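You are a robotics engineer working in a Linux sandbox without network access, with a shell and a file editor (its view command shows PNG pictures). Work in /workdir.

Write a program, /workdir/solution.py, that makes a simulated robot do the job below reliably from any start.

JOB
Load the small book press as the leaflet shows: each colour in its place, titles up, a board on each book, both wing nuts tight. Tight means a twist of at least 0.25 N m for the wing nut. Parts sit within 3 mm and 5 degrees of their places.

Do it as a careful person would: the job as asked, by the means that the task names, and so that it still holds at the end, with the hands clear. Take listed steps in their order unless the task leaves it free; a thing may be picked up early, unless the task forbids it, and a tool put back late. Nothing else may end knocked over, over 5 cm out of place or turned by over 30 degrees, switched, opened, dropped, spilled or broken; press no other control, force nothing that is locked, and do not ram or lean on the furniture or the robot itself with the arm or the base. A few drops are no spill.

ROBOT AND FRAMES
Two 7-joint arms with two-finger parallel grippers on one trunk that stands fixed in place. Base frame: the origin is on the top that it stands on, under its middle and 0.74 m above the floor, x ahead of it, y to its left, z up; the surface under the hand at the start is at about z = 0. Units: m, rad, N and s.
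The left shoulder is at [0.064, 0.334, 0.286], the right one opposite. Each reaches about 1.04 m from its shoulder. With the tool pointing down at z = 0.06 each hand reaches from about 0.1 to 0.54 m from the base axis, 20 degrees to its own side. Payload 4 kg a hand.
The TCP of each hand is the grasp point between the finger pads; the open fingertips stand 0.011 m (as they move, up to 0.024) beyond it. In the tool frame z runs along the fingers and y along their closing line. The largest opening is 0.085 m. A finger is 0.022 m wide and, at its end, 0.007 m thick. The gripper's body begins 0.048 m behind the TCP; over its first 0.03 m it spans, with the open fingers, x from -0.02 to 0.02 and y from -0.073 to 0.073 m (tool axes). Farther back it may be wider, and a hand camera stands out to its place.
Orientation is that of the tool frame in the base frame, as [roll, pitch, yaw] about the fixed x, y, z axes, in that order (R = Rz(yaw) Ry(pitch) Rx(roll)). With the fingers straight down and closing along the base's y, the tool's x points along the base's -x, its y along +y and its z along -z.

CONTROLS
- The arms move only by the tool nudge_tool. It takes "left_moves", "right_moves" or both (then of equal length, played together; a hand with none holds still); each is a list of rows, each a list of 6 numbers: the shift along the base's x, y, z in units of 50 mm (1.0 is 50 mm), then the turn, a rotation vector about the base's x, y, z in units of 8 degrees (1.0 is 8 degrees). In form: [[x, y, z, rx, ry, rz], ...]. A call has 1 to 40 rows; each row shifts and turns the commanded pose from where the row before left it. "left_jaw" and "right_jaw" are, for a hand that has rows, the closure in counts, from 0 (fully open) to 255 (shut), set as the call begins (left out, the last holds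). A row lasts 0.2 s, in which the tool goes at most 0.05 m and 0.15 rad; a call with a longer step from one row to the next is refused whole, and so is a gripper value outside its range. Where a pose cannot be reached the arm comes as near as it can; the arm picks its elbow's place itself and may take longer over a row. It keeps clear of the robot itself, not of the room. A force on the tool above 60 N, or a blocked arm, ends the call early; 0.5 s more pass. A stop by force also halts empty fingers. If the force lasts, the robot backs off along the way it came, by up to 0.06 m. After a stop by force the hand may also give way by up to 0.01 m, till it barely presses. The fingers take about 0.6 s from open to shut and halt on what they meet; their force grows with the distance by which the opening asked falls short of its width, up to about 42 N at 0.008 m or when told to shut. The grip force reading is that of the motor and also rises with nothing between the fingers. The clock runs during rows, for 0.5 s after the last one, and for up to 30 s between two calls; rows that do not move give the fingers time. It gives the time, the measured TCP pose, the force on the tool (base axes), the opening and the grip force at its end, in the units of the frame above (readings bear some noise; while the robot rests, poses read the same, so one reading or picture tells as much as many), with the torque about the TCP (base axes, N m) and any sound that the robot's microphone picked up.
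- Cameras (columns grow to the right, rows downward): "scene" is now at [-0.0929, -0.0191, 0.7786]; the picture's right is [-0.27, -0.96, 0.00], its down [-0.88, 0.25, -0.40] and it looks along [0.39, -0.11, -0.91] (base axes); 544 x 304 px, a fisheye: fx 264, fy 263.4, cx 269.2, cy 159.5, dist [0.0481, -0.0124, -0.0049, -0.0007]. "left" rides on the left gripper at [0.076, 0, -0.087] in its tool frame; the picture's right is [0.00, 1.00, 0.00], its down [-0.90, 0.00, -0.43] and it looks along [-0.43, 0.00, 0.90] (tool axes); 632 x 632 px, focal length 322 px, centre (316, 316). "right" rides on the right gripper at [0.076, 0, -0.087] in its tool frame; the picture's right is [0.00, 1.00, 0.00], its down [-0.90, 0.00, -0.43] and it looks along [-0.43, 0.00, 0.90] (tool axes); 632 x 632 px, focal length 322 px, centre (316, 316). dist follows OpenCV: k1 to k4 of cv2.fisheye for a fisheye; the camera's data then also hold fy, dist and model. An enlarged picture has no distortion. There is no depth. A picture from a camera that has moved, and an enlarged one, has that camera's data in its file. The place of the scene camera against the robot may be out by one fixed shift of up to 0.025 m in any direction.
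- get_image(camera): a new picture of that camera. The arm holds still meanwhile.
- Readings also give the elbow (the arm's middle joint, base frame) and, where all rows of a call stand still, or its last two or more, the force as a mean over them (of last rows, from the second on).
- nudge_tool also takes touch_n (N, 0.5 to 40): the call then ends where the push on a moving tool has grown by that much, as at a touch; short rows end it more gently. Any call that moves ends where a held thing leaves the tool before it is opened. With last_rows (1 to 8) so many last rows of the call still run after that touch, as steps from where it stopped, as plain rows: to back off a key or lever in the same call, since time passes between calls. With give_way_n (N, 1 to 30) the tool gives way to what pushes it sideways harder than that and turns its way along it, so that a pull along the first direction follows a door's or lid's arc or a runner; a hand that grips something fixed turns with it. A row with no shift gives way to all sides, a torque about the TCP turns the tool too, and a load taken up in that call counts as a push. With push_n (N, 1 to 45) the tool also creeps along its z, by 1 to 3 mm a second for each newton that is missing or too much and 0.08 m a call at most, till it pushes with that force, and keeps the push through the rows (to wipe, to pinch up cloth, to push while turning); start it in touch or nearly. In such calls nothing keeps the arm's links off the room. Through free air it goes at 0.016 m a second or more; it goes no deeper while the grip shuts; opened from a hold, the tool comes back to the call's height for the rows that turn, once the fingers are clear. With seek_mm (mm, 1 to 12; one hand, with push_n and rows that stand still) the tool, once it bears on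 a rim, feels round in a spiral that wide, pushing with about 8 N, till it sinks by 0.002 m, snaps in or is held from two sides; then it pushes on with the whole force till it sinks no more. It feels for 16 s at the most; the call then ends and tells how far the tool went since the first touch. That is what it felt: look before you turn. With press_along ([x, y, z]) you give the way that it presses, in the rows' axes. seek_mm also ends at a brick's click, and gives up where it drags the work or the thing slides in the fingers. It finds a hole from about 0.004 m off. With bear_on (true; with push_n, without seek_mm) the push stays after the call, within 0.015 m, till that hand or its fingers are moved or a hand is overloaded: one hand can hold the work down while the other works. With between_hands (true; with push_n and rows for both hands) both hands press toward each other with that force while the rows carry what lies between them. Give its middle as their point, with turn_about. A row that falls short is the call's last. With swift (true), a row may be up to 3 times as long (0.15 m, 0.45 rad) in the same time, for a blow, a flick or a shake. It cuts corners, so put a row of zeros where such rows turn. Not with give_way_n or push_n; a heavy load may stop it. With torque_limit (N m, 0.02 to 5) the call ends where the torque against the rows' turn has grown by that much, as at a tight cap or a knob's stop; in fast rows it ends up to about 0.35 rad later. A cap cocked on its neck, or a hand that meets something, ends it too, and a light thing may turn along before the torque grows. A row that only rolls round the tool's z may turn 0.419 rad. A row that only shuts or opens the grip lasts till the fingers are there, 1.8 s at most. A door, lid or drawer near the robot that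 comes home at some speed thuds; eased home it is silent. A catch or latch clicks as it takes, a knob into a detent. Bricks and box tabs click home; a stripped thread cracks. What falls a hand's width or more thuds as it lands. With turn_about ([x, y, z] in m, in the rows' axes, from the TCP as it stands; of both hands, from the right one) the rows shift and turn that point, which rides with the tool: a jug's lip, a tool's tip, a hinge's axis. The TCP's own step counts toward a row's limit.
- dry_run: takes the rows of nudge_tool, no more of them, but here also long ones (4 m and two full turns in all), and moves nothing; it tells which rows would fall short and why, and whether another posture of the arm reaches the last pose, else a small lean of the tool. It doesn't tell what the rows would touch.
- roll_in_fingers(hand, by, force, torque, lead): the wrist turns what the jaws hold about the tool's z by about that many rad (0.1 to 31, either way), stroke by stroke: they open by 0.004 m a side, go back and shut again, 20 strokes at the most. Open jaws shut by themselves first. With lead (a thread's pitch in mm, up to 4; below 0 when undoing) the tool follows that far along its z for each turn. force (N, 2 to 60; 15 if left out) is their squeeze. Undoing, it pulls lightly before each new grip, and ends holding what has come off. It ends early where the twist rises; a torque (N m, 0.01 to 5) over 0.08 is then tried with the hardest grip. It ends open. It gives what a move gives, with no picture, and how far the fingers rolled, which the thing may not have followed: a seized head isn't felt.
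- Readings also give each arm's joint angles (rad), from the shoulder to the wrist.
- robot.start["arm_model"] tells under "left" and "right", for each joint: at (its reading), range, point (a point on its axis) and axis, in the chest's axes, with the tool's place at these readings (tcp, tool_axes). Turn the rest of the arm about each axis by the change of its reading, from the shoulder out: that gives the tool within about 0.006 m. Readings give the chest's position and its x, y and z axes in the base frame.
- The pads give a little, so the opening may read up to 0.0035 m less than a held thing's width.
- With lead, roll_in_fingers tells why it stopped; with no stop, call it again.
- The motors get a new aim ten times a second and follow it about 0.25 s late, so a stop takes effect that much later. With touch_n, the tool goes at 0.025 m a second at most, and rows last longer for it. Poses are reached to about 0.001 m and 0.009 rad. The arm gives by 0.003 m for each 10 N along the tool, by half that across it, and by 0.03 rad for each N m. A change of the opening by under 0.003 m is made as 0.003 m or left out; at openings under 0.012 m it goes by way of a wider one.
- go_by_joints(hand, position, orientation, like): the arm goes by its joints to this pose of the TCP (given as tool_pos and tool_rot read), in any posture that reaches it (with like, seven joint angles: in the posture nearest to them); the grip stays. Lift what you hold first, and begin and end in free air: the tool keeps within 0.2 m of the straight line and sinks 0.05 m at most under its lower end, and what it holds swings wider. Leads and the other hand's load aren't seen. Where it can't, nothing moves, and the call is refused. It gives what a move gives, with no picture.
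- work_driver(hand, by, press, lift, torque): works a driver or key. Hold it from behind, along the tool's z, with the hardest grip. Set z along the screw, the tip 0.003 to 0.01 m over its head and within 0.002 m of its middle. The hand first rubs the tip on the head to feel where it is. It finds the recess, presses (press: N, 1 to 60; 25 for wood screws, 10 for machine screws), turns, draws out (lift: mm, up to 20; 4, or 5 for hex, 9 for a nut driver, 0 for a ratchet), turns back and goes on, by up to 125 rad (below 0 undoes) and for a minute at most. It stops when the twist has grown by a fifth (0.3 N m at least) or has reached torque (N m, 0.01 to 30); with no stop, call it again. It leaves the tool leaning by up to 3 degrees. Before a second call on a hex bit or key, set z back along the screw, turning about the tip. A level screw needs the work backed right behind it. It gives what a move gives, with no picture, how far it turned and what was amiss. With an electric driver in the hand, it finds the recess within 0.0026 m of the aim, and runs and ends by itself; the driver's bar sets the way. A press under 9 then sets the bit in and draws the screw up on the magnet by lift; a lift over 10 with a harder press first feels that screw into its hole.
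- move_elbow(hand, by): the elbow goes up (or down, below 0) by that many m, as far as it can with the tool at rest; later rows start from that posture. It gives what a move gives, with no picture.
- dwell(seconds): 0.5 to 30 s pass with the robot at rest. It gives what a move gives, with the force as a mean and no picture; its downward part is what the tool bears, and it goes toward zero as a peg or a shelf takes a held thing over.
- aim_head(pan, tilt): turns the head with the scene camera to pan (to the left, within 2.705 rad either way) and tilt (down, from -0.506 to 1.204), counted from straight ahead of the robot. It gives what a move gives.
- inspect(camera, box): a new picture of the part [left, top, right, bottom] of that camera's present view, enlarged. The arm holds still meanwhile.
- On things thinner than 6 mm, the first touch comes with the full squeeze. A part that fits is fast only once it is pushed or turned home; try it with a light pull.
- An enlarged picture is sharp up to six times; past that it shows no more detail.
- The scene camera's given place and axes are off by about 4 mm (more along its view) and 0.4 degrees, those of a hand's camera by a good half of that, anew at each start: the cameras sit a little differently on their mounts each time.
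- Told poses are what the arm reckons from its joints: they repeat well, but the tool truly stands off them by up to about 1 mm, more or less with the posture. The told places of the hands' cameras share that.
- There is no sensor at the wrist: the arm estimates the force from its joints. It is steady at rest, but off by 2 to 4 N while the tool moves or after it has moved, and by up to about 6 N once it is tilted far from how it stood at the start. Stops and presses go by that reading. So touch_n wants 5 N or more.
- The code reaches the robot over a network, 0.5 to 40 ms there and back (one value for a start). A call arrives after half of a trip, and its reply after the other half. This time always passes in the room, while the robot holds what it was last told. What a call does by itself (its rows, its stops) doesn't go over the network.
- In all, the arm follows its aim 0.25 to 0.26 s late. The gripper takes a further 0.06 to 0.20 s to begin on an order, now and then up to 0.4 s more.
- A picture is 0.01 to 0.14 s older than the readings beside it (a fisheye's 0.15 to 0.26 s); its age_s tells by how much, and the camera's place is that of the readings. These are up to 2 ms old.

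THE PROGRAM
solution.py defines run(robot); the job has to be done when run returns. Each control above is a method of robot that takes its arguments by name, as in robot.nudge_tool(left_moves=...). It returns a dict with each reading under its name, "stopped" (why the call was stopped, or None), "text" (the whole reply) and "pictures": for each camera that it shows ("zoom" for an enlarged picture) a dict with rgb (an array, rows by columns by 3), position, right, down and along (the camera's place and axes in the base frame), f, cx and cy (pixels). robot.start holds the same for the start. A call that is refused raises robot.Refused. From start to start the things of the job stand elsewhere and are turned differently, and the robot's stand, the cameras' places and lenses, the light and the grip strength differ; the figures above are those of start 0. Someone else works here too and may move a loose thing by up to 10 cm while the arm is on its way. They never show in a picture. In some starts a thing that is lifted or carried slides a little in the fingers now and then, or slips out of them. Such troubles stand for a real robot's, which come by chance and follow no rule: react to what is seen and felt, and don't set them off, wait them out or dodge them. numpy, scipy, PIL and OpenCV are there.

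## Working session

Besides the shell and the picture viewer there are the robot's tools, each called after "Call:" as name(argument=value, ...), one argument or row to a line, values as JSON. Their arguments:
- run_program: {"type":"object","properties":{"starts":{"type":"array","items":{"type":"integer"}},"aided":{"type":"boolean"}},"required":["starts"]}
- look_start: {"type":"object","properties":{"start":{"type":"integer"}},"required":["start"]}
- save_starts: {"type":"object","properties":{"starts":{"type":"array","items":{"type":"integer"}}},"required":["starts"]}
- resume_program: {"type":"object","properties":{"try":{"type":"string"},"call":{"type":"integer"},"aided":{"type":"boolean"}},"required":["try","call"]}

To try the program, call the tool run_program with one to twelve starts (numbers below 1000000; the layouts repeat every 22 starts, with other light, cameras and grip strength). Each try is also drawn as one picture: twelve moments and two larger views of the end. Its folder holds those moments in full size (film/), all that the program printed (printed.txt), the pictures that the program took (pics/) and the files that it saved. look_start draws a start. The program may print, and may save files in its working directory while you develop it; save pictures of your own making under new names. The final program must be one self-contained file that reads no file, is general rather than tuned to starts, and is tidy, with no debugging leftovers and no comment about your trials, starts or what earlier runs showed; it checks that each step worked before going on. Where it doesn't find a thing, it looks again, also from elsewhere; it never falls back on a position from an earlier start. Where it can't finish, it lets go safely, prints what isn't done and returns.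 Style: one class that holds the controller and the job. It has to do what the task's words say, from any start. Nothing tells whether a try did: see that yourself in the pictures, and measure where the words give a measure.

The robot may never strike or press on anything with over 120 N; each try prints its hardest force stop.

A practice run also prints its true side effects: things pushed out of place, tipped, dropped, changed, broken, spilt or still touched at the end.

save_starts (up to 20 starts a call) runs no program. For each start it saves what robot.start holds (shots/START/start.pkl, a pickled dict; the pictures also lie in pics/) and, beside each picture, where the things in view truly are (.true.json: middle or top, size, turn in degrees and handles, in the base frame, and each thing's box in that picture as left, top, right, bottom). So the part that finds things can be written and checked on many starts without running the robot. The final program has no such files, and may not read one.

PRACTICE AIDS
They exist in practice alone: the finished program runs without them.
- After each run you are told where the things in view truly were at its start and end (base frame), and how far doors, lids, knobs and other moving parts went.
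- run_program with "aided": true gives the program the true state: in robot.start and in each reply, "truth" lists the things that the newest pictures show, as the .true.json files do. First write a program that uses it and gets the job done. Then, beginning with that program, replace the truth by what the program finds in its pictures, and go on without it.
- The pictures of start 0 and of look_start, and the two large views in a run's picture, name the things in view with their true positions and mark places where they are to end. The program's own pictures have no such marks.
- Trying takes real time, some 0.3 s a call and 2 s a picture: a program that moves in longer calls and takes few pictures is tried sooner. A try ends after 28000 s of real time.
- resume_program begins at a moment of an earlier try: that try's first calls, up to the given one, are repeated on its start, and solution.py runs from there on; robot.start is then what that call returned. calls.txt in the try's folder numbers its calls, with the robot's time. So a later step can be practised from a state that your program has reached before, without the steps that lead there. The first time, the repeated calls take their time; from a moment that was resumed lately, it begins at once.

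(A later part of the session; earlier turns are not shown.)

```bash
cd /workdir && wc -l src/*.py && cat src/b_const.py && cat src/e_job.py | sed -n 1,330p
```

```text
   69 src/a_geom.py
   67 src/b_const.py
  143 src/c_fit.py
  435 src/d_find.py
  147 src/d_grip.py
  863 src/e_job.py
 1724 total

# ---------------------------------------------------------------- the press and its parts
# A part's frame has its origin under its middle. The press's x runs from post to post and its
# y points to the fence; a book's y points to the head of its title.

BASE = np.array([240, 110, 22]) * MM
FENCE = np.array([150, 8, 30]) * MM
FENCE_Y = 43 * MM
PATCH = np.array([56.2, 76.2]) * MM
STACK_X = 42 * MM
POST_X, POST_TOP, POST_RADIUS, TIP_RADIUS = 102 * MM, 132 * MM, 4 * MM, 3 * MM
THREAD_PITCH, NUT_SEAT = 1.25 * MM, 118 * MM
HUB_RADIUS, HUB_HEIGHT = 10.4 * MM, 12 * MM
WING = np.array([[10.3, 4.3], [17.9, 7.1], [23.4, 17.1], [19.8, 24.6], [12.2, 23.2], [7.1, 12.0]]) * MM
WING_HALF = 2.2 * MM  # half of a wing's thickness
SIZE = {"book": np.array([52, 72, 14]) * MM, "board": np.array([56, 74, 9]) * MM,
        "beam": np.array([236, 34, 18]) * MM, "collar": np.array([24, 24, 9]) * MM,
        "nut": np.array([47, 20.8, 24.6]) * MM}

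# The leaflet's layers from the bottom up, left and right as seen with the fence at the back.
LAYERS = [("red", "blue"), ("board", "board"), ("green", "yellow"), ("board", "board"),
          ("purple", "black"), ("board", "board")]
BOOKS = ("red", "blue", "green", "yellow", "purple", "black")
SLABS = ("book", "board")

# Colours as log(red / green) and log(blue / green), and how far glare or shade may scale them.
TINTS = {"red": (1.2, 0.0, 0.4, 1.4), "blue": (-0.62, 0.66, 0.4, 1.6),
         "green": (-0.95, -0.58, 0.4, 1.4), "yellow": (0.2, -1.25, 0.45, 1.6),
         "purple": (0.52, 0.88, 0.35, 1.4), "black": (-0.03, 0.12, 0.0, 1.6),
         "board": (0.14, -0.27, 0.55, 1.7), "beam": (0.46, -0.28, 0.45, 1.6),
         "collar": (0.04, -0.05, 0.0, 2.0), "nut": (0.27, -1.0, 0.5, 1.8),
         "base": (-0.36, -0.18, 0.3, 1.6), "fence": (0.31, -0.5, 0.5, 1.8)}
PAPER_TINT = np.array([0.04, -0.1])

# The turns (roll, pitch and yaw, in degrees) after which a part fits its place as before.
ALIKE = {"book": [(0, 0, 0)], "nut": [(0, 0, yaw) for yaw in range(0, 360, 30)],
         "collar": list(product((0, 180), [0], range(0, 360, 30))),
         "board": list(product((0, 180), [0], (0, 180))), "beam": list(product((0, 180), [0], (0, 180)))}

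# The rolls and pitches at which a part that has fallen is looked for.
SLAB_RESTS = [(0, 0), (25, 0), (55, 0), (90, 0), (0, 25), (0, 55), (0, 90)]
RESTS = {"book": SLAB_RESTS, "board": SLAB_RESTS, "beam": [(0, 0), (30, 0), (90, 0)],
         "collar": [(0, 0), (30, 0), (90, 0)],
         "nut": [(0, 0), (30, 0), (0, 30), (90, -14), (90, 0), (90, 14), (125, 0)]}

TRAY_FLOOR = 3 * MM  # about where the loose parts lie
PRINTED = 0.09  # the contrast from which fine strokes count as print
SURE = 0.5  # the share of its edges and colour from which a thing counts as seen
FULL = 0.94  # the share of its edges from which no other pose can fit a thing better
CERTAIN = 0.67  # the share of its edges that a close look must bear out before a part is reached for

NUT_GAPS = [0.7 * MM, -0.1 * MM, -1.3 * MM, -1.3 * MM]  # over their seats, to which the nuts are run down by turns
TWIST_AIM = 0.75  # N m at which turning a nut ends
TWIST_TIGHT = 0.45  # N m that it must then hold: the 0.25 asked for, and a margin for the reading's error

# ---------------------------------------------------------------- the robot

HANDS = {"left": 1, "right": -1}
SHOULDER = np.array([0.062, 0.333, 0.286])
WRIST_BACK = 0.3095  # from the TCP to the wrist's bend
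WRIST_RANGE = (0.252, 0.722)  # from the shoulder to the wrist's bend
OPEN = 85 * MM
PAST_WINGS = 58 * MM  # an opening at which the fingers turn clear of a nut
CARRY_HEIGHT = 0.19  # of the TCP: what it holds then clears the posts
LOOK_HEIGHT = 0.07  # above a grip, for a close look
TIP_RISE = {"book": 2.5 * MM, "board": 1.8 * MM, "beam": 4 * MM, "collar": 1.5 * MM, "nut": 2.5 * MM}
NO_WAY = 10  # the cost from which a grip is of no use


# ---------------------------------------------------------------- the job

class Failed(Exception):
    """A step that did not work; the text says what was wrong."""


def errand_of(hand, name, opening=0.0, width=0.0):
    """What a hand is in the middle of; origin is where it took the part that it holds."""
    return SimpleNamespace(hand=hand, name=name, opening=opening, width=width, origin=None)


def camera_of(picture):
    pose = frame(*picture["position"])
    axes = np.array([picture["right"], picture["down"], picture["along"]])
    pose[:3, :3] = Rotation.from_matrix(axes.T).as_matrix()
    return pose


def in_units(rows):
    """Rows given in m and rad, as the robot takes them."""
    return (np.array(rows) / np.repeat([0.05, 8 * DEG], 3)).tolist()


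def without(items, item):
    return [each for each in items if each is not item]


def other_than(hand):
    return next(each for each in HANDS if each != hand)


class PressLoader:
    """Drives both arms and their cameras through the leaflet's steps."""

    def __init__(self, robot):
        self.robot, self.state = robot, robot.start
        self.lens = robot.start["pictures"]
        self.aim = {hand: self.tool(hand) for hand in HANDS}  # the commanded poses
        self.mount = {hand: inv(self.tool(hand)) @ camera_of(self.lens[hand]) for hand in HANDS}
        self.mend = {hand: np.eye(4) for hand in HANDS}  # how each camera truly sits on its mount
        self.cast = {hand: np.zeros(2, np.float32) for hand in HANDS}
        self.press = {}  # its pose as each arm reckons it
        self.area = None  # the corners of the rectangle in which the press and the parts were found
        self.spots = []  # where a part may be put down, and the room there: the first places and the trays' middles
        self.loose = []  # the parts that have been seen lying about
        self.last_hunt = np.zeros(2)  # where a lost part was last looked for
        self.missed = []  # those that a close look did not bear out
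        self.blocked = []  # the grips at which a finger met something
        self.todo, self.loaded = list(places()), []
        self.tries = Counter()
        self.errand = None  # what a hand is in the middle of
        self.tight = False  # both nuts have been felt to be so
        self.square = False  # the boards under the beam have been seen in their places
        self.ended = False

    # ------------------------------------------------------------ readings and moves

    def tool(self, hand):
        pose = frame(*self.state[f"{hand}_tool_pos"])
        pose[:3, :3] = Rotation.from_euler("xyz", self.state[f"{hand}_tool_rot"]).as_matrix()
        return pose

    def width(self, hand):
        return self.state[f"{hand}_grip_width"]

    def holds(self, hand, width):
        return width - 4.5 * MM < self.width(hand) < width + 2 * MM

    def roll(self, hand):
        """The wrist's roll, counted on past half a turn."""
        joint = -HANDS[hand] * self.state[f"{hand}_joint angles"][6]
        return joint + wrap(wrist_roll(hand, self.tool(hand)) - joint)

    def winding(self, hand):
        """How far the shoulder has turned away from where the arm points, as it does bit by bit."""
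        return abs(HANDS[hand] * self.state[f"{hand}_joint angles"][0] + bearing(hand, self.tool(hand)))

    def torque(self, hand, rolls=()):
        """The torque about the upright: the present reading, or the mean of those after small rolls."""
        readings = []
        for roll in rolls:
            self.nudge(hand, [[0, 0, 0, 0, 0, roll]])
            readings.append(self.torque(hand))
        return np.mean(readings) if readings else self.state[f"{hand}_wrist_torque"][2]

    def nudge(self, hand, rows, opening=None, **options):
        """Plays rows given in m and rad; tells whether they ran to their end."""
        if opening is not None:
            options[f"{hand}_jaw"] = int(np.clip(round((1 - opening / OPEN) * 255), 0, 255))
        for first in range(0, len(rows), 40):
            batch = np.array(rows[first:first + 40], float)
            self.state = self.robot.nudge_tool(**{f"{hand}_moves": in_units(batch)}, **options)
            if self.state["stopped"]:
                self.aim[hand] = self.tool(hand)
                return False
            for row in batch:
                self.aim[hand] = screw(self.aim[hand][:3, 3] + row[:3], row[3:]) @ screw([0, 0, 0], rotvec(self.aim[hand]))
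        return True

    def rows_to(self, hand, goals, stride, swing=0.12):
        """Rows along straight lines through the goals; the wrist turns the way that its range allows."""
        rows, start = [], self.aim[hand]
        heading = self.roll(hand) + bearing(hand, start)
        for goal in goals:
            turn = wrist_roll(hand, goal) + bearing(hand, goal) - heading
            first, last = lean_and_yaw(start), lean_and_yaw(goal)
            last[2] = first[2] + turn + wrap(last[2] - first[2] - turn)
            shift = goal[:3, 3] - start[:3, 3]
            n = int(max(np.linalg.norm(shift) / stride, np.linalg.norm(last - first) / swing)) + 1
            poses = [screw([0, 0, 0], [x, y, 0]) @ frame(yaw=yaw) for x, y, yaw in np.linspace(first, last, n + 1)]
            rows += [np.r_[shift / n, rotvec(b @ inv(a))] for a, b in zip(poses, poses[1:])] + [np.zeros(6)]
            start, heading = goal, heading + turn
        return rows

    def move(self, hand, *goals, opening=None, stride=0.03):
        """Moves through free air."""
        self.nudge(hand, self.rows_to(hand, goals, stride), opening)
        self.aim[hand] = self.tool(hand)
        error = inv(goals[-1]) @ self.tool(hand)
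        if self.state["stopped"] or np.linalg.norm(error[:3, 3]) > 6 * MM or angle_of(error) > 0.06:
            raise Failed(f"the {hand} hand did not get to its aim ({self.state['stopped'] or 'out of reach'})")

    def lower(self, hand, goal, stride=1 * MM, force=7):
        """Goes down to the goal or to a touch; tells how far above the goal it ended."""
        self.nudge(hand, self.rows_to(hand, [goal], stride), touch_n=force)
        return self.tool(hand)[2, 3] - goal[2, 3]

    def descend(self, hand, goal):
        """Goes over the goal and feels its way down to it."""
        self.move(hand, raised(goal, self.aim[hand][2, 3] - goal[2, 3]))
        if self.lower(hand, goal, 5 * MM, 10) > 3 * MM or self.state["stopped"]:
            raise Failed(f"the {hand} hand was stopped on its way down")

    def travel(self, hand, goal, opening=None):
        """Goes straight up, over everything, and straight down to the goal."""
        up, over = overhead(self.aim[hand]), overhead(goal)
        self.move(hand, up, over, opening=opening)
        if over[2, 3] > goal[2, 3] + 1 * MM:
            self.descend(hand, goal)

    def reaches(self, hand, *goals):
        """Whether the arm could travel to the goals, one after the other."""
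        stops = [overhead(self.aim[hand])] + [pose for goal in goals for pose in (overhead(goal), goal, overhead(goal))]
        rows = [row for row in self.rows_to(hand, stops, 0.25, 0.8) if row.any()]
        try:
            reply = self.robot.dry_run(**{f"{hand}_moves": in_units(rows)})
        except self.robot.Refused:
            return False
        return not any("fall short" in key for key in reply)

    def settle(self, hand, goal, points, within):
        """Corrects the pose until points of the tool's frame are within a distance of their aims."""
        for _ in range(5):
            if np.linalg.norm((carry(self.tool(hand), points) - carry(goal, points))[:, :2], axis=1).max() < within:
                return
            self.aim[hand] = self.tool(hand)
            self.move(hand, goal)

    def spin(self, hand, angle, step, **options):
        """Rolls the tool about its own axis, clockwise as seen from above."""
        n = int(np.ceil(abs(angle) / step))
        row = np.r_[np.zeros(3), self.aim[hand][:3, 2] * angle / n]
        return self.nudge(hand, [row] * n + [np.zeros(6)], **options)

    def jaws(self, hand, opening):
        self.nudge(hand, np.zeros((3, 6)), opening)

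    def release(self, hand, opening):
        """Opens the fingers and draws the hand straight up."""
        self.jaws(hand, opening)
        self.move(hand, raised(self.aim[hand], min(LOOK_HEIGHT, max(0, 0.2 - self.aim[hand][2, 3]))), stride=0.02)

    def berth(self, hand):
        """Where a hand waits: on its own side of the press, over its tray."""
        return frame(0.35, self.press[hand][1, 3] + 0.33 * HANDS[hand], 0.25) @ DOWN

    def park(self, hand):
        """Takes a hand to its berth and unwinds the arm there."""
        goal = self.berth(hand)
        if np.linalg.norm(self.tool(hand) - goal) > 0.05:
            self.travel(hand, goal, OPEN)
        if self.winding(hand) > 0.4:
            heading = HANDS[hand] * bearing(hand, goal)
            with suppress(self.robot.Refused):
                self.state = self.robot.go_by_joints(hand=hand, position=goal[:3, 3].tolist(), orientation=[np.pi, 0, 0],
                                                     like=[-heading, 0.1, 0, 1.95, 0, 1.1, heading])
                self.aim[hand] = self.tool(hand)

    def make_room(self, hand):
        """Readies a hand for work: the other one is out of the way, and its own arm not wound up."""
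        self.park(other_than(hand))
        if self.winding(hand) > 1:
            self.park(hand)

    # ------------------------------------------------------------ seeing

    def look(self, hand, points=None):
        """A picture from a hand's camera, enlarged to show the points if there are any."""
        if points is None:
            picture = self.robot.get_image(camera=hand)["pictures"][hand]
        else:
            lens, side = self.lens[hand], len(self.lens[hand]["rgb"])
            seen = carry(inv(self.tool(hand) @ self.mount[hand] @ self.mend[hand]), points)
            uv = np.clip([lens["cx"], lens["cy"]] + lens["f"] * seen[:, :2] / np.maximum(seen[:, 2:], 0.01), 0, side)
            half = int(np.clip(np.ptp(uv, axis=0).max() / 2 + 12, side / 12 + 1, side / 2))
            u, v = np.clip((uv.min(0) + uv.max(0)) / 2, half, side - half).astype(int).tolist()
            picture = self.robot.inspect(camera=hand, box=[u - half, v - half, u + half, v + half])["pictures"]["zoom"]
        view = SimpleNamespace(image=picture["rgb"].astype(np.float32), camera=camera_of(picture) @ self.mend[hand],
                               f=picture["f"], centre=np.array([picture["cx"], picture["cy"]]) - 0.5,
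                               clear=np.ones(picture["rgb"].shape[:2], bool), blurred={}, cast=self.cast[hand])
        for box in hand_corners(round(self.width(hand), 3))[:-2]:
            hide(view, carry(self.tool(hand), box))
        return view

    def look_at(self, hand, name, pose):
        return self.look(hand, box_of(pose, size_of(name) + [0.02, 0.02, 0]))

    def orbit(self, hand, point, points, rolls=(-2.1, 0, 2.1), aside=0.096):
        """Pictures of the points from several sides, with the camera so far aside from over a point."""
        self.make_room(hand)
        views = []
        for roll in rolls:
            over = pointing_down(hand, [*point[:2], CARRY_HEIGHT], roll)
            self.travel(hand, pointing_down(hand, carry(over, [aside - self.mount[hand][0, 3], 0, 0]), roll), OPEN)
            views.append(self.look(hand, points))
        return views

    def fit_press(self, views, pose, reach=4 * MM):
        return fit(views, pose, press_model(self.loaded), [0.008, 0.008, 0.0007, 0.002, 0.002, 0.06], reach)

    def see_press(self, hand, views):
        """The press's pose as the pictures show it."""
        found = self.fit_press(views, self.press[hand])
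        if found.support < SURE:
            raise Failed("the press is not where it was")
        if apart(found.pose @ frame(POST_X), self.press[hand] @ frame(POST_X)) > 1.5 * MM:
            change = level(found.pose) @ inv(self.press[hand])
            self.press = {each: change @ self.press[each] for each in HANDS}
        return found.pose

    def find_press(self):
        """Looks over the table from several places until the press shows."""
        for hand, y in (("left", 0.05), ("right", -0.15), ("left", 0.3), ("right", -0.4)):
            other = other_than(hand)
            self.travel(other, frame(0.33, np.clip(y + 0.45 * HANDS[other], -0.55, 0.55), 0.31) @ DOWN, OPEN)
            self.travel(hand, frame(0.33, y, 0.31) @ DOWN, OPEN)
            view = self.look(hand)
            for score, pose in search(view, press_stencil(not self.loaded), 0.0, [0.35, y], [0.2, 0.3], 3):
                found = self.fit_press([view], pose, 6 * MM)
                if score > (0.15 if self.loaded else 0.35) and found.support > 0.6:
                    self.press = {each: frame(*found.pose[:2, 3], 0, yaw_of(found.pose)) for each in HANDS}
                    return
        raise Failed("the press is nowhere to be seen")

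    def calibrate(self, hand):
        """Finds how the camera sits on the hand, and its colour cast, from the press's paper patches."""
        press = self.press[hand]
        patches = np.vstack([corners(*PATCH * 0.6, BASE[2], x=side * STACK_X) for side in (-1, 1)])
        views = self.orbit(hand, press[:2, 3], carry(press, patches), (-2.1, -0.7, 0.7, 2.1))
        found = fit(views, press, patches_model, [0.01, 0.01, 0.001, 0.002, 0.002, 0.1], 6 * MM,
                    mount_freedom=[0.002] * 3 + [0.003] * 3)
        if found.support < 0.6:
            raise Failed("the press is not where it was seen")
        self.mend[hand] = self.mend[hand] @ found.mend
        self.press[hand] = level(found.pose)
        paper = grid(np.array([-55, -42, -30, 30, 42, 55]) * MM, np.array([-25, -10, 5]) * MM, BASE[2])
        tints = np.vstack([tint(view, colours_at(view, found.pose, paper)[0]) for view in views])
        self.cast[hand] = (self.cast[hand] + np.median(tints, 0) - PAPER_TINT).astype(np.float32)

    # ------------------------------------------------------------ keeping track of the loose parts

    def missing(self, name):
        return sum(each == name for each, _ in self.todo) - sum(part.name == name for part in self.loose)

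    def beyond(self, points):
        """How far points lie outside the area of the work."""
        return np.abs(np.clip(points[..., :2], *self.area) - points[..., :2]).max(-1)

    def believable(self, part):
        """Whether a part could lie there: near the work, not in the press's load, and not where one
        has been looked for in vain before."""
        middle, press = middle_of(part.name, part.pose), self.press["left"]
        load = [SimpleNamespace(name=name, pose=press @ place) for name, place in self.loaded]
        return ((self.area is None or self.beyond(middle) < 0.12)
                and gaps(press, BASE, middle[None])[0] > 0 and not any(overlap(part, each) for each in load)
                and sum(each.name == part.name and overlap(part, each) for each in self.missed) < 2)

    def wanted(self, part, besides=()):
        """Whether a sighting could be one of the parts that are still unaccounted for."""
        return (self.missing(part.name) > sum(each.name == part.name for each in besides) and self.believable(part)
                and not any(overlap(part, each) for each in [*self.loose, *besides]))

    def survey(self, names):
        """Looks over both trays, and then closely at whatever may be a missing part."""
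        guesses = []
        for hand in HANDS:
            self.park(hand)
        for hand in HANDS:
            view = self.look(hand)
            guesses += [SimpleNamespace(name=name, pose=pose, score=score, hand=hand) for name in names
                        for score, pose in search(view, part_stencil(name), TRAY_FLOOR, [0.35, view.camera[1, 3]],
                                                  [0.16, 0.25], 10 if name == "board" else 5)]
        parts = []
        for guess in sorted(guesses, key=lambda guess: -guess.score):
            if self.wanted(guess, [part for part in parts if part.merit > CERTAIN]):
                view = self.look_at(guess.hand, guess.name, guess.pose)
                parts.append(measure([view], guess.name, guess.pose, [0.005, 0.005, 0.002, 0.01, 0.01, 0.15], 3 * MM))
        for part in sorted(parts, key=lambda part: -part.merit):
            if part.merit > SURE and part.support > 0.6 and self.wanted(part):
                self.loose.append(part)

    def hunt(self, name, point):
        """Looks from several sides for a part that may lie, lean or stand anyhow near a point."""
        point, half = np.clip(point[:2], *self.area), 0.12 if name == "beam" else 0.11
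        self.last_hunt = point
        hand = self.hands_for(point)[0]
        views = self.orbit(hand, point, corners(half + 0.03, half + 0.03, 0.02, *point))
        tops = [box_of(pose, size)[:, 2].max() for pose, size in self.solids(hand, posts=False)
                if gaps(pose, size, np.r_[point, pose[2, 3]][None])[0] < half]
        floors = [TRAY_FLOOR] + list(np.unique(np.round(np.array(tops) / 0.008)) * 0.008)
        ways = [(rest, TRAY_FLOOR) for rest in RESTS[kind_of(name)][1:]] + [((0, 0), floor) for floor in floors]
        guesses = [guess for (rest, floor), view in product(ways, views)
                   for guess in search(view, part_stencil(name, rest), floor, point, half, 6 if name == "board" else 2)]
        parts = []
        for _, pose in sorted(guesses, key=lambda guess: -guess[0]):
            guess = SimpleNamespace(name=name, pose=pose)
            if len(parts) < 60 and not any(part.merit > 0.7 and overlap(guess, part) for part in parts):
                parts.append(measure(views, name, pose, [0.01, 0.01, 0.01, 0.25, 0.25, 0.25], 7 * MM))
```

```bash
cd /workdir && sed -n 330,600p src/e_job.py
```

```text
                parts.append(measure(views, name, pose, [0.01, 0.01, 0.01, 0.25, 0.25, 0.25], 7 * MM))
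        checked = [part for part in self.loose if part.name == name]
        for part in sorted(parts, key=lambda part: -part.merit):
            if part.merit > SURE and self.missing(name) > 0 and self.believable(part) and not any(overlap(part, each) for each in checked):
                checked.append(part)
                views = self.orbit(hand, np.clip(part.pose[:2, 3], *self.area), box_of(part.pose, size_of(name) + 0.01), (1, -1))
                part = max((measure(views, name, part.pose @ turned(name, *turn), [0.005, 0.005, 0.005, 0.1, 0.1, 0.1], 3 * MM)
                            for turn in product((0, -9, 9), repeat=2)), key=lambda each: each.support)
                if part.support > CERTAIN and part.merit > SURE:  # it outranks older sightings in its place
                    self.loose = [each for each in self.loose if not overlap(part, each)] + [part]

    def locate(self, name):
        """The loose parts of a name, the highest first; they are looked for if none is known."""
        if not any(part.name == name for part in self.loose):
            self.survey([name])
        low, high = self.area
        points = low + np.array(list(product(np.linspace(0, 1, 3), np.linspace(0, 1, 6)))) * (high - low)
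        for point in sorted(points, key=lambda point: np.linalg.norm(point - self.last_hunt)):
            if not any(part.name == name for part in self.loose):
                self.hunt(name, point)
        parts = [part for part in self.loose if part.name == name]
        if not parts:
            self.missed = []
            raise Failed(f"the {name} is nowhere to be seen")
        return sorted(parts, key=lambda part: -round(middle_of(name, part.pose)[2] / 0.006))

    # ------------------------------------------------------------ choosing a grip

    def hands_for(self, point):
        return sorted(HANDS, key=lambda hand: HANDS[hand] * (self.press[hand][1, 3] - point[1]))

    def solids(self, hand, but=None, posts=True):
        """The press, its load and the loose parts, as boxes with their poses."""
        press = self.press[hand]
        solids = [(press, BASE), (press @ frame(0, FENCE_Y, BASE[2]), FENCE)]
        solids += [(press @ frame(side * POST_X), np.array([7 * MM, 7 * MM, POST_TOP])) for side in (-1, 1) if posts]
        solids += [(press @ place, size_of(name)) for name, place in self.loaded]
        return solids + [(part.pose, size_of(part.name)) for part in without(self.loose, but)]

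    def obstacles(self, hand, but=None):
        return np.vstack([cloud(pose, size) for pose, size in self.solids(hand, but)])

    def covered(self, name, pose):
        """Whether a loose part lies on a part in this pose."""
        size = size_of(name)
        return any(middle_of(each.name, each.pose)[2] > middle_of(name, pose)[2] + 4 * MM
                   and gaps(raised(pose, 6 * MM), size, cloud(each.pose, size_of(each.name))).min() < -1 * MM
                   for each in self.loose)

    def effort(self, hand, tool):
        """What a pose costs the arm, and for reaching out to where other things may stand."""
        cost = strain(hand, tool)
        if cost >= NO_WAY:
            return cost
        points = carry(tool, hand_corners(OPEN)).reshape(-1, 3)
        excess = (self.beyond(points) - np.minimum(0.07 + 0.7 * points[:, 2], 0.17)).max()
        return cost + strain(hand, overhead(tool)) + max(0, excess) / 0.015

    def plan(self, hand, part, goals, exact):
        """Chooses a grip on a part and one of the goals for it, which come with their costs."""
        if self.covered(part.name, part.pose):
            return None
        points = self.obstacles(hand, part)
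        goals = [goal for goal in goals if exact or gaps(goal[0], size_of(part.name), points).min() > 4 * MM]
        options = []
        for grip in grips(kind_of(part.name)):
            take = part.pose @ grip.pose
            cost = grip.awkward + self.effort(hand, take) if grip.exact or not exact else NO_WAY
            if cost < NO_WAY and not any(apart(take, each) < 0.045 and abs(take[:3, 1] @ each[:3, 1]) > 0.9 for each in self.blocked):
                cost += crowding(take, grip.width, floor_of(part.name, part.pose), points)
                options += [(cost + extra + self.effort(hand, goal @ grip.pose), grip, goal)
                            for goal, extra in goals if cost < NO_WAY]
        queue = [(cost, number, False) for number, (cost, _, _) in enumerate(options) if cost < NO_WAY]
        heapq.heapify(queue)
        refusals = 0
        while queue and queue[0][0] < NO_WAY and refusals < 12:
            cost, number, complete = heapq.heappop(queue)
            _, grip, goal = options[number]
            if not complete:
                cost += crowding(goal @ grip.pose, grip.width, floor_of(part.name, goal), points)
                heapq.heappush(queue, (cost, number, True))
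                continue
            self.make_room(hand)
            if self.reaches(hand, part.pose @ grip.pose, goal @ grip.pose):
                return SimpleNamespace(hand=hand, part=part, grip=grip, goal=goal)
            refusals += 1
        return None

    # ------------------------------------------------------------ taking a part

    def confirm(self, hand, part, least):
        """Measures a part from close by, and forgets it if it is not there."""
        view = self.look_at(hand, part.name, part.pose)
        for rise in (0, 2 * MM, -2 * MM):  # a look from afar tells the height least well
            found = measure([view], part.name, raised(part.pose, rise), [0.005, 0.005, 0.001, 0.007, 0.007, 0.1])
            if found.support >= least:
                break
        else:
            self.loose, self.missed = without(self.loose, part), self.missed + [part]
            raise Failed(f"the {part.name} is not where it was seen")
        change = inv(part.pose) @ found.pose
        part.pose = level(found.pose) if tilt_of(found.pose) < 1.5 * DEG else found.pose
        return change

    def take(self, plan):
        """Grips a part and tells where it is in the tool's frame, or nothing if it needs a new plan."""
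        hand, part, grip = plan.hand, plan.part, plan.grip
        opening = min(grip.width + 10 * MM, OPEN)
        self.errand = errand_of(hand, part.name, opening, grip.width)
        self.blocked.append(part.pose @ grip.pose)  # unless the hand gets there
        self.travel(hand, raised(self.blocked[-1], LOOK_HEIGHT), opening)
        self.blocked.pop()
        if angle_of(self.confirm(hand, part, CERTAIN)) > 12 * DEG:
            self.errand = None
            return None
        goal = part.pose @ grip.pose
        self.move(hand, raised(goal, LOOK_HEIGHT))
        short = self.lower(hand, goal, 4 * MM)
        if np.linalg.norm(self.confirm(hand, part, SURE)[:3, 3]) > 4 * MM:
            raise Failed(f"the {part.name} has shifted")
        if short > 1.5 * MM:  # a finger stands on something, such as a tray's rim
            growth = fingertip(grip.width) - fingertip(opening)
            if short + growth > size_of(part.name)[2] - TIP_RISE[kind_of(part.name)] - 2.5 * MM:
                self.blocked.append(goal)
                raise Failed(f"the fingers met something beside the {part.name}")
            self.move(hand, raised(self.tool(hand), growth))
        self.jaws(hand, grip.width - 10 * MM)
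        self.loose = without(self.loose, part)
        if not self.holds(hand, grip.width):
            raise Failed(f"the {part.name} is not in the fingers")
        self.errand.origin = self.tool(hand)
        held = inv(self.tool(hand)) @ part.pose
        return frame(y=-middle_of(part.name, held)[1]) @ held

    def in_hand(self, hand, view, name, held):
        """Measures where a held part is in the tool's frame; it may have slid or swung."""
        tool, closing = self.tool(hand), np.abs(held[1, :2])
        freedom = np.r_[0.005 - 0.002 * closing, 0.002, 0.012 + 0.04 * closing, {"nut": 0.1, "collar": 1e-6}.get(name, 0.03)]
        found = best_fit([view], name, [tool @ slip for slip in slips_of(held, self.width(hand))], freedom, 3 * MM)
        if found.support < SURE:
            raise Failed(f"the {name} does not show in the fingers")
        hide(view, box_of(found.pose, size_of(name)))
        return inv(tool) @ found.pose

    def put_down(self, hand, goal):
        """Lays what a hand holds on the table or in a tray, and draws the fingers out along their length."""
        self.travel(hand, raised(goal, 0.05))
        self.lower(hand, raised(goal, -3 * MM), 2 * MM)
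        self.errand.origin = None
        self.jaws(hand, self.errand.opening)
        self.move(hand, self.aim[hand] @ frame(z=-0.025), stride=5 * MM)

    def free_spots(self, hand, part, rests):
        """Poses in which a part could be laid down, with their costs."""
        spots = [spot for spot, room in self.spots if np.all(room[:2] > size_of(part.name)[:2] - 5 * MM)
                 and all(apart(spot, each.pose) > 0.035 for each in without(self.loose, part))]
        spots.sort(key=lambda spot: apart(spot, part.pose))
        for spot, rest, yaw in product(spots[:3], rests, range(0, 360, 30)):
            pose = level(spot) @ frame(yaw=yaw * DEG) @ resting(part.name, *rest)
            outward = pose[:2, 3] - SHOULDER[:2] * [1, HANDS[hand]]
            facing_arm = abs(pose[:2, 2] @ outward) / np.linalg.norm(outward)
            changed = apart(pose, part.pose) > 0.02 or angle_of(inv(pose) @ part.pose) > 20 * DEG
            if changed and self.beyond(box_of(pose, size_of(part.name))).max() < 0.042:
                yield pose, 3 * apart(spot, part.pose) + 0.5 * (yaw % 180 != 0) + 2 * facing_arm

    def rearrange(self, part):
        """Moves a part to a free spot and lays it right side up, or as near to that as the wrist can
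        turn it in one go. Tells whether there was a way."""
        flat = [(0, 0)] + [(180, 0)] * (kind_of(part.name) not in ("book", "nut"))
        choices = [flat]
        for lean in (35, 45, 90):
            turns = [(lean, 0), (-lean, 0)] + [(0, lean), (0, -lean)] * (kind_of(part.name) in SLABS)
            if tilt_of(part.pose) > (lean + 15) * DEG:
                choices.append([(roll + over, pitch) for roll, pitch in turns for over, _ in flat])
        for rests, hand in product(choices, self.hands_for(part.pose[:2, 3])):
            if plan := self.plan(hand, part, list(self.free_spots(hand, part, rests)), exact=False):
                if (held := self.take(plan)) is not None:
                    self.put_down(hand, plan.goal @ inv(held))
                return True
        return False

    def make_way(self, part):
        """Does something about a part that cannot be loaded as it lies, or about what is in its way."""
        size = size_of(part.name)
        near = [each for each in without(self.loose, part)
                if gaps(part.pose, size, cloud(each.pose, size_of(each.name))).min() < 0.04]
        near.sort(key=lambda each: apart(each.pose, part.pose))
        if not any(self.rearrange(each) for each in [part] + near):
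            self.blocked = []
            raise Failed(f"there is no way to grip the {part.name}")

    # ------------------------------------------------------------ putting it in its place

    def stack(self, hand, name, held, place):
        """Lays a book or a board on its stack."""
        self.travel(hand, overhead(self.press[hand] @ place @ inv(held)))
        view = self.look(hand)
        held = self.in_hand(hand, view, name, held)
        target = self.see_press(hand, [view]) @ place
        if crowding(target @ inv(held), self.errand.width, floor_of(name, target) - 2 * MM, self.obstacles(hand)) >= NO_WAY:
            raise Failed(f"the {name} has slid too far in the fingers")
        self.descend(hand, raised(target @ inv(held), 6 * MM))
        view = past_fence(self.look(hand, box_of(self.tool(hand) @ held, size_of(name))), self.press[hand])
        held = self.in_hand(hand, view, name, held)
        goal = target @ inv(held)
        self.move(hand, raised(goal, 3 * MM))
        for tries_left in (3, 2, 1, 0):
            self.lower(hand, raised(self.aim[hand], goal[2, 3] - self.tool(hand)[2, 3] - 1.5 * MM))
            miss = (self.tool(hand) @ held - target)[:3, 3]
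            if np.hypot(*miss[:2]) < 0.8 * MM or not tries_left:
                break
            self.nudge(hand, [[0, 0, 3.5 * MM, 0, 0, 0], [*-0.8 * miss[:2], 0, 0, 0, 0], [0] * 6])
        if miss[2] > 2.5 * MM or not self.holds(hand, self.errand.width):
            raise Failed(f"the {name} did not come down on its stack")

    def sight_post(self, hand, name, held, top):
        """Holds a part beside the posts, and measures it and the tip of a post in one picture."""
        aside = frame(0, 0.035, -0.012) if name == "beam" else frame(-0.04, 0, -0.012)
        self.travel(hand, self.press[hand] @ top @ inv(held) @ aside)
        press, side = self.press[hand], np.sign(top[0, 3])
        if name == "beam":
            view = self.look(hand)
            held = self.in_hand(hand, view, name, held)
            press = self.see_press(hand, [view])
            side = np.sign(carry(inv(press), view.camera[:3, 3])[0])
        tip, part = press @ frame(side * POST_X, 0, POST_TOP - 0.015), box_of(self.tool(hand) @ held, size_of(name))
        if name == "beam":
            view = self.look(hand, box_of(tip, np.array([0.06, 0.06, 0.015])))
            hide(view, part)
        else:
            view = self.look(hand, np.vstack([box_of(tip, np.full(3, 0.015)), part]))
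            held = self.in_hand(hand, view, name, held)
        found = fit([view], press, lambda eye: join(post_strokes(eye, side * POST_X, POST_TOP - 14 * MM)),
                    [0.003, 0.003, 0.0004, 1e-6, 1e-6, 1e-6], 2.5 * MM)
        if found.support < 0.4:
            raise Failed("the post is not where it was")
        return found.pose, held

    def thread(self, hand, name, held, place):
        """Lowers the beam, a collar or a nut over the posts as far as it slides; tells where it then is."""
        top = raised(place, POST_TOP - place[2, 3])
        for _ in range(3):
            press, held = self.sight_post(hand, name, held, top)
            goal = press @ top @ inv(held)
            self.move(hand, raised(goal, 8 * MM))
            holes = carry(held, [[side * POST_X * (name == "beam"), 0, 0] for side in (-1, 1)])
            self.settle(hand, raised(goal, 3 * MM), holes, 0.4 * MM)
            if self.lower(hand, raised(goal, -5.5 * MM)) < 2 * MM:
                break
        else:
            raise Failed(f"the {name} does not go over the post")
        if name == "nut":
            depth = 11 * MM - self.lower(hand, raised(goal, -11 * MM), force=6)
            return raised(press @ top, -depth)
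        goal = press @ place @ inv(held)
        self.lower(hand, raised(goal, 3 * MM), 3 * MM, 10)
        if self.lower(hand, raised(goal, -2 * MM)) > 8 * MM or not self.holds(hand, self.errand.width):
            raise Failed(f"the {name} did not come down to its place")
        return press @ place

    def press_home(self, hand):
        """Presses the beam onto both stacks with shut fingers, since it may hang tilted on the posts."""
        name, place = self.loaded[-1]
        top, heading = self.press[hand] @ place @ frame(z=size_of(name)[2]), yaw_of(self.aim[hand])
        self.jaws(hand, 0)
        for side in (-1, 1):
            goal = frame(*carry(top, [side * 55 * MM, 0, fingertip(0)]), heading) @ DOWN
            self.move(hand, raised(goal, 0.04))
            self.lower(hand, raised(goal, 12 * MM), 5 * MM)
            high = self.lower(hand, raised(goal, -2.5 * MM), force=25) - 2.5 * MM
            self.move(hand, raised(goal, 0.04))
```

```bash
cd /workdir && sed -n 600,870p src/e_job.py
```

```text
            self.move(hand, raised(goal, 0.04))
            if high > 3 * MM:
                self.todo.insert(0, self.loaded.pop())
                self.loose.append(SimpleNamespace(name=name, pose=self.press[hand] @ place))
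                raise Failed("the beam does not lie on both stacks")
        self.travel(hand, overhead(self.aim[hand]), self.errand.opening)

    def stray(self, hand, entry, tolerance):
        """Measures a loaded part from straight above, where the layers under it do not show, and in
        doubt from the sides as well. Tells what is seen of it unless it lies in its place."""
        name, place = entry
        freedom = [0.005, 0.005, 0.001, 0.005, 0.005, 0.1]
        above = [(size_of(each), over) for each, over in self.loaded if each == "beam" and over[2, 3] > place[2, 3]]
        views, least = [], SURE if name == "collar" else CERTAIN
        for manner in ({"rolls": [wrist_roll(hand, self.aim[hand])], "aside": 0}, {}):
            more = self.orbit(hand, (self.press[hand] @ place)[:2, 3], box_of(self.press[hand], BASE), **manner)
            press = self.see_press(hand, more)
            for view, (size, over) in product(more, above):
                hide(view, box_of(press @ over, size + 2 * MM))
            views += [past_fence(view, press) for view in more]
            part = measure(views, name, best_fit(views, name, shifts_of(press @ place), freedom, 3 * MM).pose, freedom, 1 * MM)
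            part.place = press @ place
            error = inv(part.place) @ part.pose
            if part.support > least and np.hypot(*error[:2, 3]) < tolerance and angle_of(error) < 3 * DEG:
                return None
        return part

    def review(self, hand, entry):
        """If a loaded part does not lie in its place, it is to be done again."""
        tolerance = min(1.3 + 0.3 * self.tries[len(self.loaded) - 1], 2.5) if kind_of(entry[0]) in SLABS else 4
        if part := self.stray(hand, entry, tolerance * MM):
            self.loaded, self.todo = without(self.loaded, entry), [entry] + self.todo
            if part.support > CERTAIN:
                self.loose.append(part)
            else:
                self.hunt(part.name, part.pose[:2, 3])

    def load(self, name, place):
        """Takes a part to its place, or else does what has to be done before it can be."""
        parts = self.locate(name)
        plans = (self.plan(hand, part, [(self.press[hand] @ place @ turned(name, *turn), 0) for turn in ALIKE[kind_of(name)]], True)
                 for part in parts for hand in self.hands_for(part.pose[:2, 3]))
        plan = next(filter(None, plans), None)
        if plan is None:
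            self.make_way(parts[0])
            return
        if (held := self.take(plan)) is None:
            return
        hand, placed = plan.hand, inv(self.press[plan.hand]) @ plan.goal
        if kind_of(name) in SLABS:
            self.stack(hand, name, held, placed)
        else:
            pose = self.thread(hand, name, held, placed)
        self.errand.origin = None
        self.loaded.append(self.todo.pop(0))
        if name == "nut":
            self.turn_nut(hand, pose, 3.5 * THREAD_PITCH)
        else:
            self.release(hand, plan.grip.width + 8 * MM)
            if name == "beam":
                self.press_home(hand)
            self.review(hand, self.loaded[-1])
        self.errand = None

    # ------------------------------------------------------------ the wing nuts

    def see_nut(self, hand, entry):
        """The pose of a nut on its post. Its height shows in where the post's tip stands in its bore."""
        self.make_room(hand)
        seat = self.press[hand] @ entry[1]
        self.travel(hand, pointing_down(hand, [*seat[:2, 3], CARRY_HEIGHT + 0.01], 0.7), PAST_WINGS)
        view = self.look(hand, box_of(seat, np.array([0.052, 0.052, 0.03])))
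        nut = nut_on_post(view, seat)
        if nut is None:
            self.loaded, self.todo = without(self.loaded, entry), [entry]
            raise Failed("a wing nut is not on its post")
        return nut

    def reach_nut(self, hand, nut):
        """Brings the open fingers down to both sides of a nut's hub."""
        self.errand = errand_of(hand, None, PAST_WINGS)
        self.jaws(hand, PAST_WINGS)
        grip = min((nut @ frame(z=TIP_RISE["nut"] + fingertip(2 * HUB_RADIUS), yaw=yaw) @ DOWN for yaw in (0, np.pi)),
                   key=lambda grip: abs(wrist_roll(hand, grip) - 0.8))
        self.descend(hand, grip)
        self.settle(hand, grip, np.zeros((1, 3)), 0.4 * MM)

    def grip_nut(self, hand):
        self.jaws(hand, 0)
        if not self.holds(hand, 2 * HUB_RADIUS):
            raise Failed("the wing nut is not in the fingers")

    def turn_nut(self, hand, nut, sink):
        """Turns a nut by its hub, stroke by stroke, until it has sunk so far (or risen, below 0) or resists."""
        self.reach_nut(hand, nut)
        sense, angle, free = np.sign(sink), abs(sink) / THREAD_PITCH * 2 * np.pi, True
        while angle > 0.05 and free:
            if sense * self.roll(hand) < -1.2:
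                self.spin(hand, -sense * np.pi, 0.4)
            self.grip_nut(hand)
            stroke_angle = min(angle, sense * self.roll(hand) + np.pi / 2)
            self.nudge(hand, [[0, 0, -sense * THREAD_PITCH * stroke_angle / (2 * np.pi), 0, 0, 0]])
            free = self.spin(hand, sense * stroke_angle, 0.2, torque_limit=TWIST_AIM if sense > 0 else 3 * TWIST_AIM)
            self.jaws(hand, PAST_WINGS)
            angle -= stroke_angle
        self.move(hand, overhead(self.aim[hand]), stride=0.02)

    def pull_tight(self, hand, nut):
        """Turns a nut in short steps until it resists hard, and tells the twist that it then holds.
        The fingers may slip round the hub until they bear on the wings."""
        self.reach_nut(hand, nut)
        idle = self.torque(hand, [0.03, -0.03] * 3)  # the reading is off anew after each move
        self.grip_nut(hand)
        angle = 0.0
        while (twist := self.torque(hand) - idle) < TWIST_AIM and angle < 1.8:
            step = 0.06 if twist < TWIST_AIM / 2 else 0.03
            self.spin(hand, step, step)
            angle += step
        twist = self.torque(hand, [0] * 3) - idle
        self.jaws(hand, PAST_WINGS)
        self.move(hand, overhead(self.aim[hand]), stride=0.02)
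        return twist

    def tighten(self, hand):
        """Tightens the nuts by turns so that the beam stays level. They first go down briskly until they
        resist, since a board may wander while the beam bears on it but lightly."""
        tight_in_a_row = 0
        for visit, aim in enumerate(NUT_GAPS + [0] * 16):
            entry = self.loaded[visit % 2 - 2]
            nut = self.see_nut(hand, entry)
            gap = nut[2, 3] - (self.press[hand] @ entry[1])[2, 3]
            if visit < len(NUT_GAPS) or gap > 1.5 * MM:
                self.turn_nut(hand, nut, gap - aim)
                tight_in_a_row = 0
            else:
                tight_in_a_row = tight_in_a_row + 1 if self.pull_tight(hand, nut) > TWIST_TIGHT else 0
            if tight_in_a_row == 3:
                self.tight, self.errand = True, None
                return
        raise Failed("the wing nuts do not come tight")

    def set_right(self, hand, board):
        """Takes a board by its ends, astride the eased beam, lifts it off its book and lays it in its place."""
        length = SIZE["board"][1]
        grip = min((frame(z=TIP_RISE["board"] + fingertip(length), yaw=yaw) @ DOWN for yaw in (0, np.pi)),
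                   key=lambda grip: strain(hand, board.place @ grip))
        take, goal = level(board.pose) @ grip, level(board.place) @ grip
        take[2, 3] = goal[2, 3]
        points = corners(*SIZE["board"][:2] / 2, 0)
        self.errand = errand_of(hand, None, OPEN)
        self.travel(hand, take, OPEN)
        self.settle(hand, take, points, 0.6 * MM)
        self.jaws(hand, length - 10 * MM)
        if not self.holds(hand, length):
            raise Failed("the board is not in the fingers")
        self.move(hand, raised(take, 1 * MM), raised(goal, 1 * MM), stride=1 * MM)
        self.settle(hand, raised(goal, 1 * MM), points, 0.6 * MM)
        self.lower(hand, goal)
        self.release(hand, OPEN)
        self.errand = None

    def close(self):
        """Tightens the nuts and checks the boards under the beam. If one has wandered, the nuts are eased for it."""
        nuts, boards = self.loaded[-2:], [entry for entry in self.loaded if entry[0] == "board"][-2:]
        hand = min(HANDS, key=lambda hand: max(abs(np.linalg.norm(from_shoulder(hand, self.press[hand] @ place @ DOWN)) - 0.45)
                                               for _, place in nuts))
        if not self.tight:
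            self.tighten(hand)
        strays = [board for entry in boards if (board := self.stray(hand, entry, 2.5 * MM))]
        self.square = not strays
        self.ended = self.tries["easing"] == 3 or not any(board.support > CERTAIN for board in strays)
        if self.ended:
            return
        print("Setback: a board under the beam is out of its place.")
        self.tight = False
        self.tries["easing"] += 1
        for entry in nuts:
            self.turn_nut(hand, self.see_nut(hand, entry), -2 * THREAD_PITCH)
        for entry in boards * 2:
            if (board := self.stray(hand, entry, 1.3 * MM)) and board.support > CERTAIN:
                self.set_right(hand, board)

    # ------------------------------------------------------------ the whole job

    def prepare(self):
        self.find_press()
        for hand in HANDS:
            self.calibrate(hand)
        self.survey(dict(self.todo))
        grouped = [part.pose for part in self.loose if sum(apart(part.pose, each.pose) < 0.13 for each in self.loose) > 1]
        points = np.array(grouped + [self.berth(hand) for hand in HANDS])[:, :2, 3]
        self.area = points.min(0), points.max(0)
        self.loose = list(filter(self.believable, self.loose))
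        self.spots = [(part.pose, size_of(part.name)) for part in self.loose]
        for hand in HANDS:
            if tray := [box_of(*spot) for spot in self.spots if self.hands_for(spot[0][:2, 3])[0] == hand]:
                low, high = np.min(tray, (0, 1)), np.max(tray, (0, 1))
                self.spots.append((frame(*(low + high)[:2] / 2, TRAY_FLOOR), high - low + 0.03))

    def let_go(self):
        """Puts back what a hand still holds, and draws the hand up; tells where a part may be now."""
        hand, origin = self.errand.hand, self.errand.origin
        if origin is not None and self.holds(hand, self.errand.width):
            self.put_down(hand, origin)
        self.release(hand, self.errand.opening)
        return carry(self.tool(hand), [0, 0, 0.03])

    def recover(self):
        """After a setback or a rearranging: lets go, looks where the part has got to, and checks the press and its load."""
        point = self.let_go()
        errand, self.errand = self.errand, None
        if errand.name and self.missing(errand.name) > 0:
            self.hunt(errand.name, point)
        press = self.press[errand.hand]
        views = self.orbit(errand.hand, press[:2, 3], box_of(press, np.r_[BASE[:2], POST_TOP]))
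        try:
            self.see_press(errand.hand, views)
        except Failed:
            self.find_press()
        for entry in [entry for entry in self.loaded[-3:] if self.uppermost(entry)]:
            self.review(errand.hand, entry)

    def uppermost(self, entry):
        name, place = entry
        return (kind_of(name) in SLABS and not self.covered(name, self.press["left"] @ place)
                and not any(over[2, 3] > place[2, 3] and over[0, 3] * place[0, 3] >= 0 for _, over in self.loaded))

    def work(self):
        while not self.ended:
            step = len(self.loaded) if self.spots else "start"
            self.tries[step] += 1
            try:
                if self.errand:
                    self.recover()
                elif not self.spots:
                    self.prepare()
                elif self.todo:
                    self.load(*self.todo[0])
                else:
                    self.close()
            except (Failed, self.robot.Refused) as failure:
                print(f"Setback: {failure}.")
                self.tries[step] += 4 * (self.errand is None)
            self.ended |= self.tries[step] > 24

    def run(self):
        self.work()
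        try:
            if self.errand:
                self.let_go()
            for hand in self.press:
                self.park(hand)
        except (Failed, self.robot.Refused) as failure:
            print(f"The hands are not parked: {failure}.")
        if self.square:
            print("The press is loaded and both wing nuts are tight.")
        elif self.tight:
            print("Not done: the wing nuts are tight, but the boards under the beam were not seen in their places.")
        else:
            print("Not done: " + "".join(f"load the {name}, " for name, _ in self.todo) + "tighten the wing nuts.")


def run(robot):
    PressLoader(robot).run()
```

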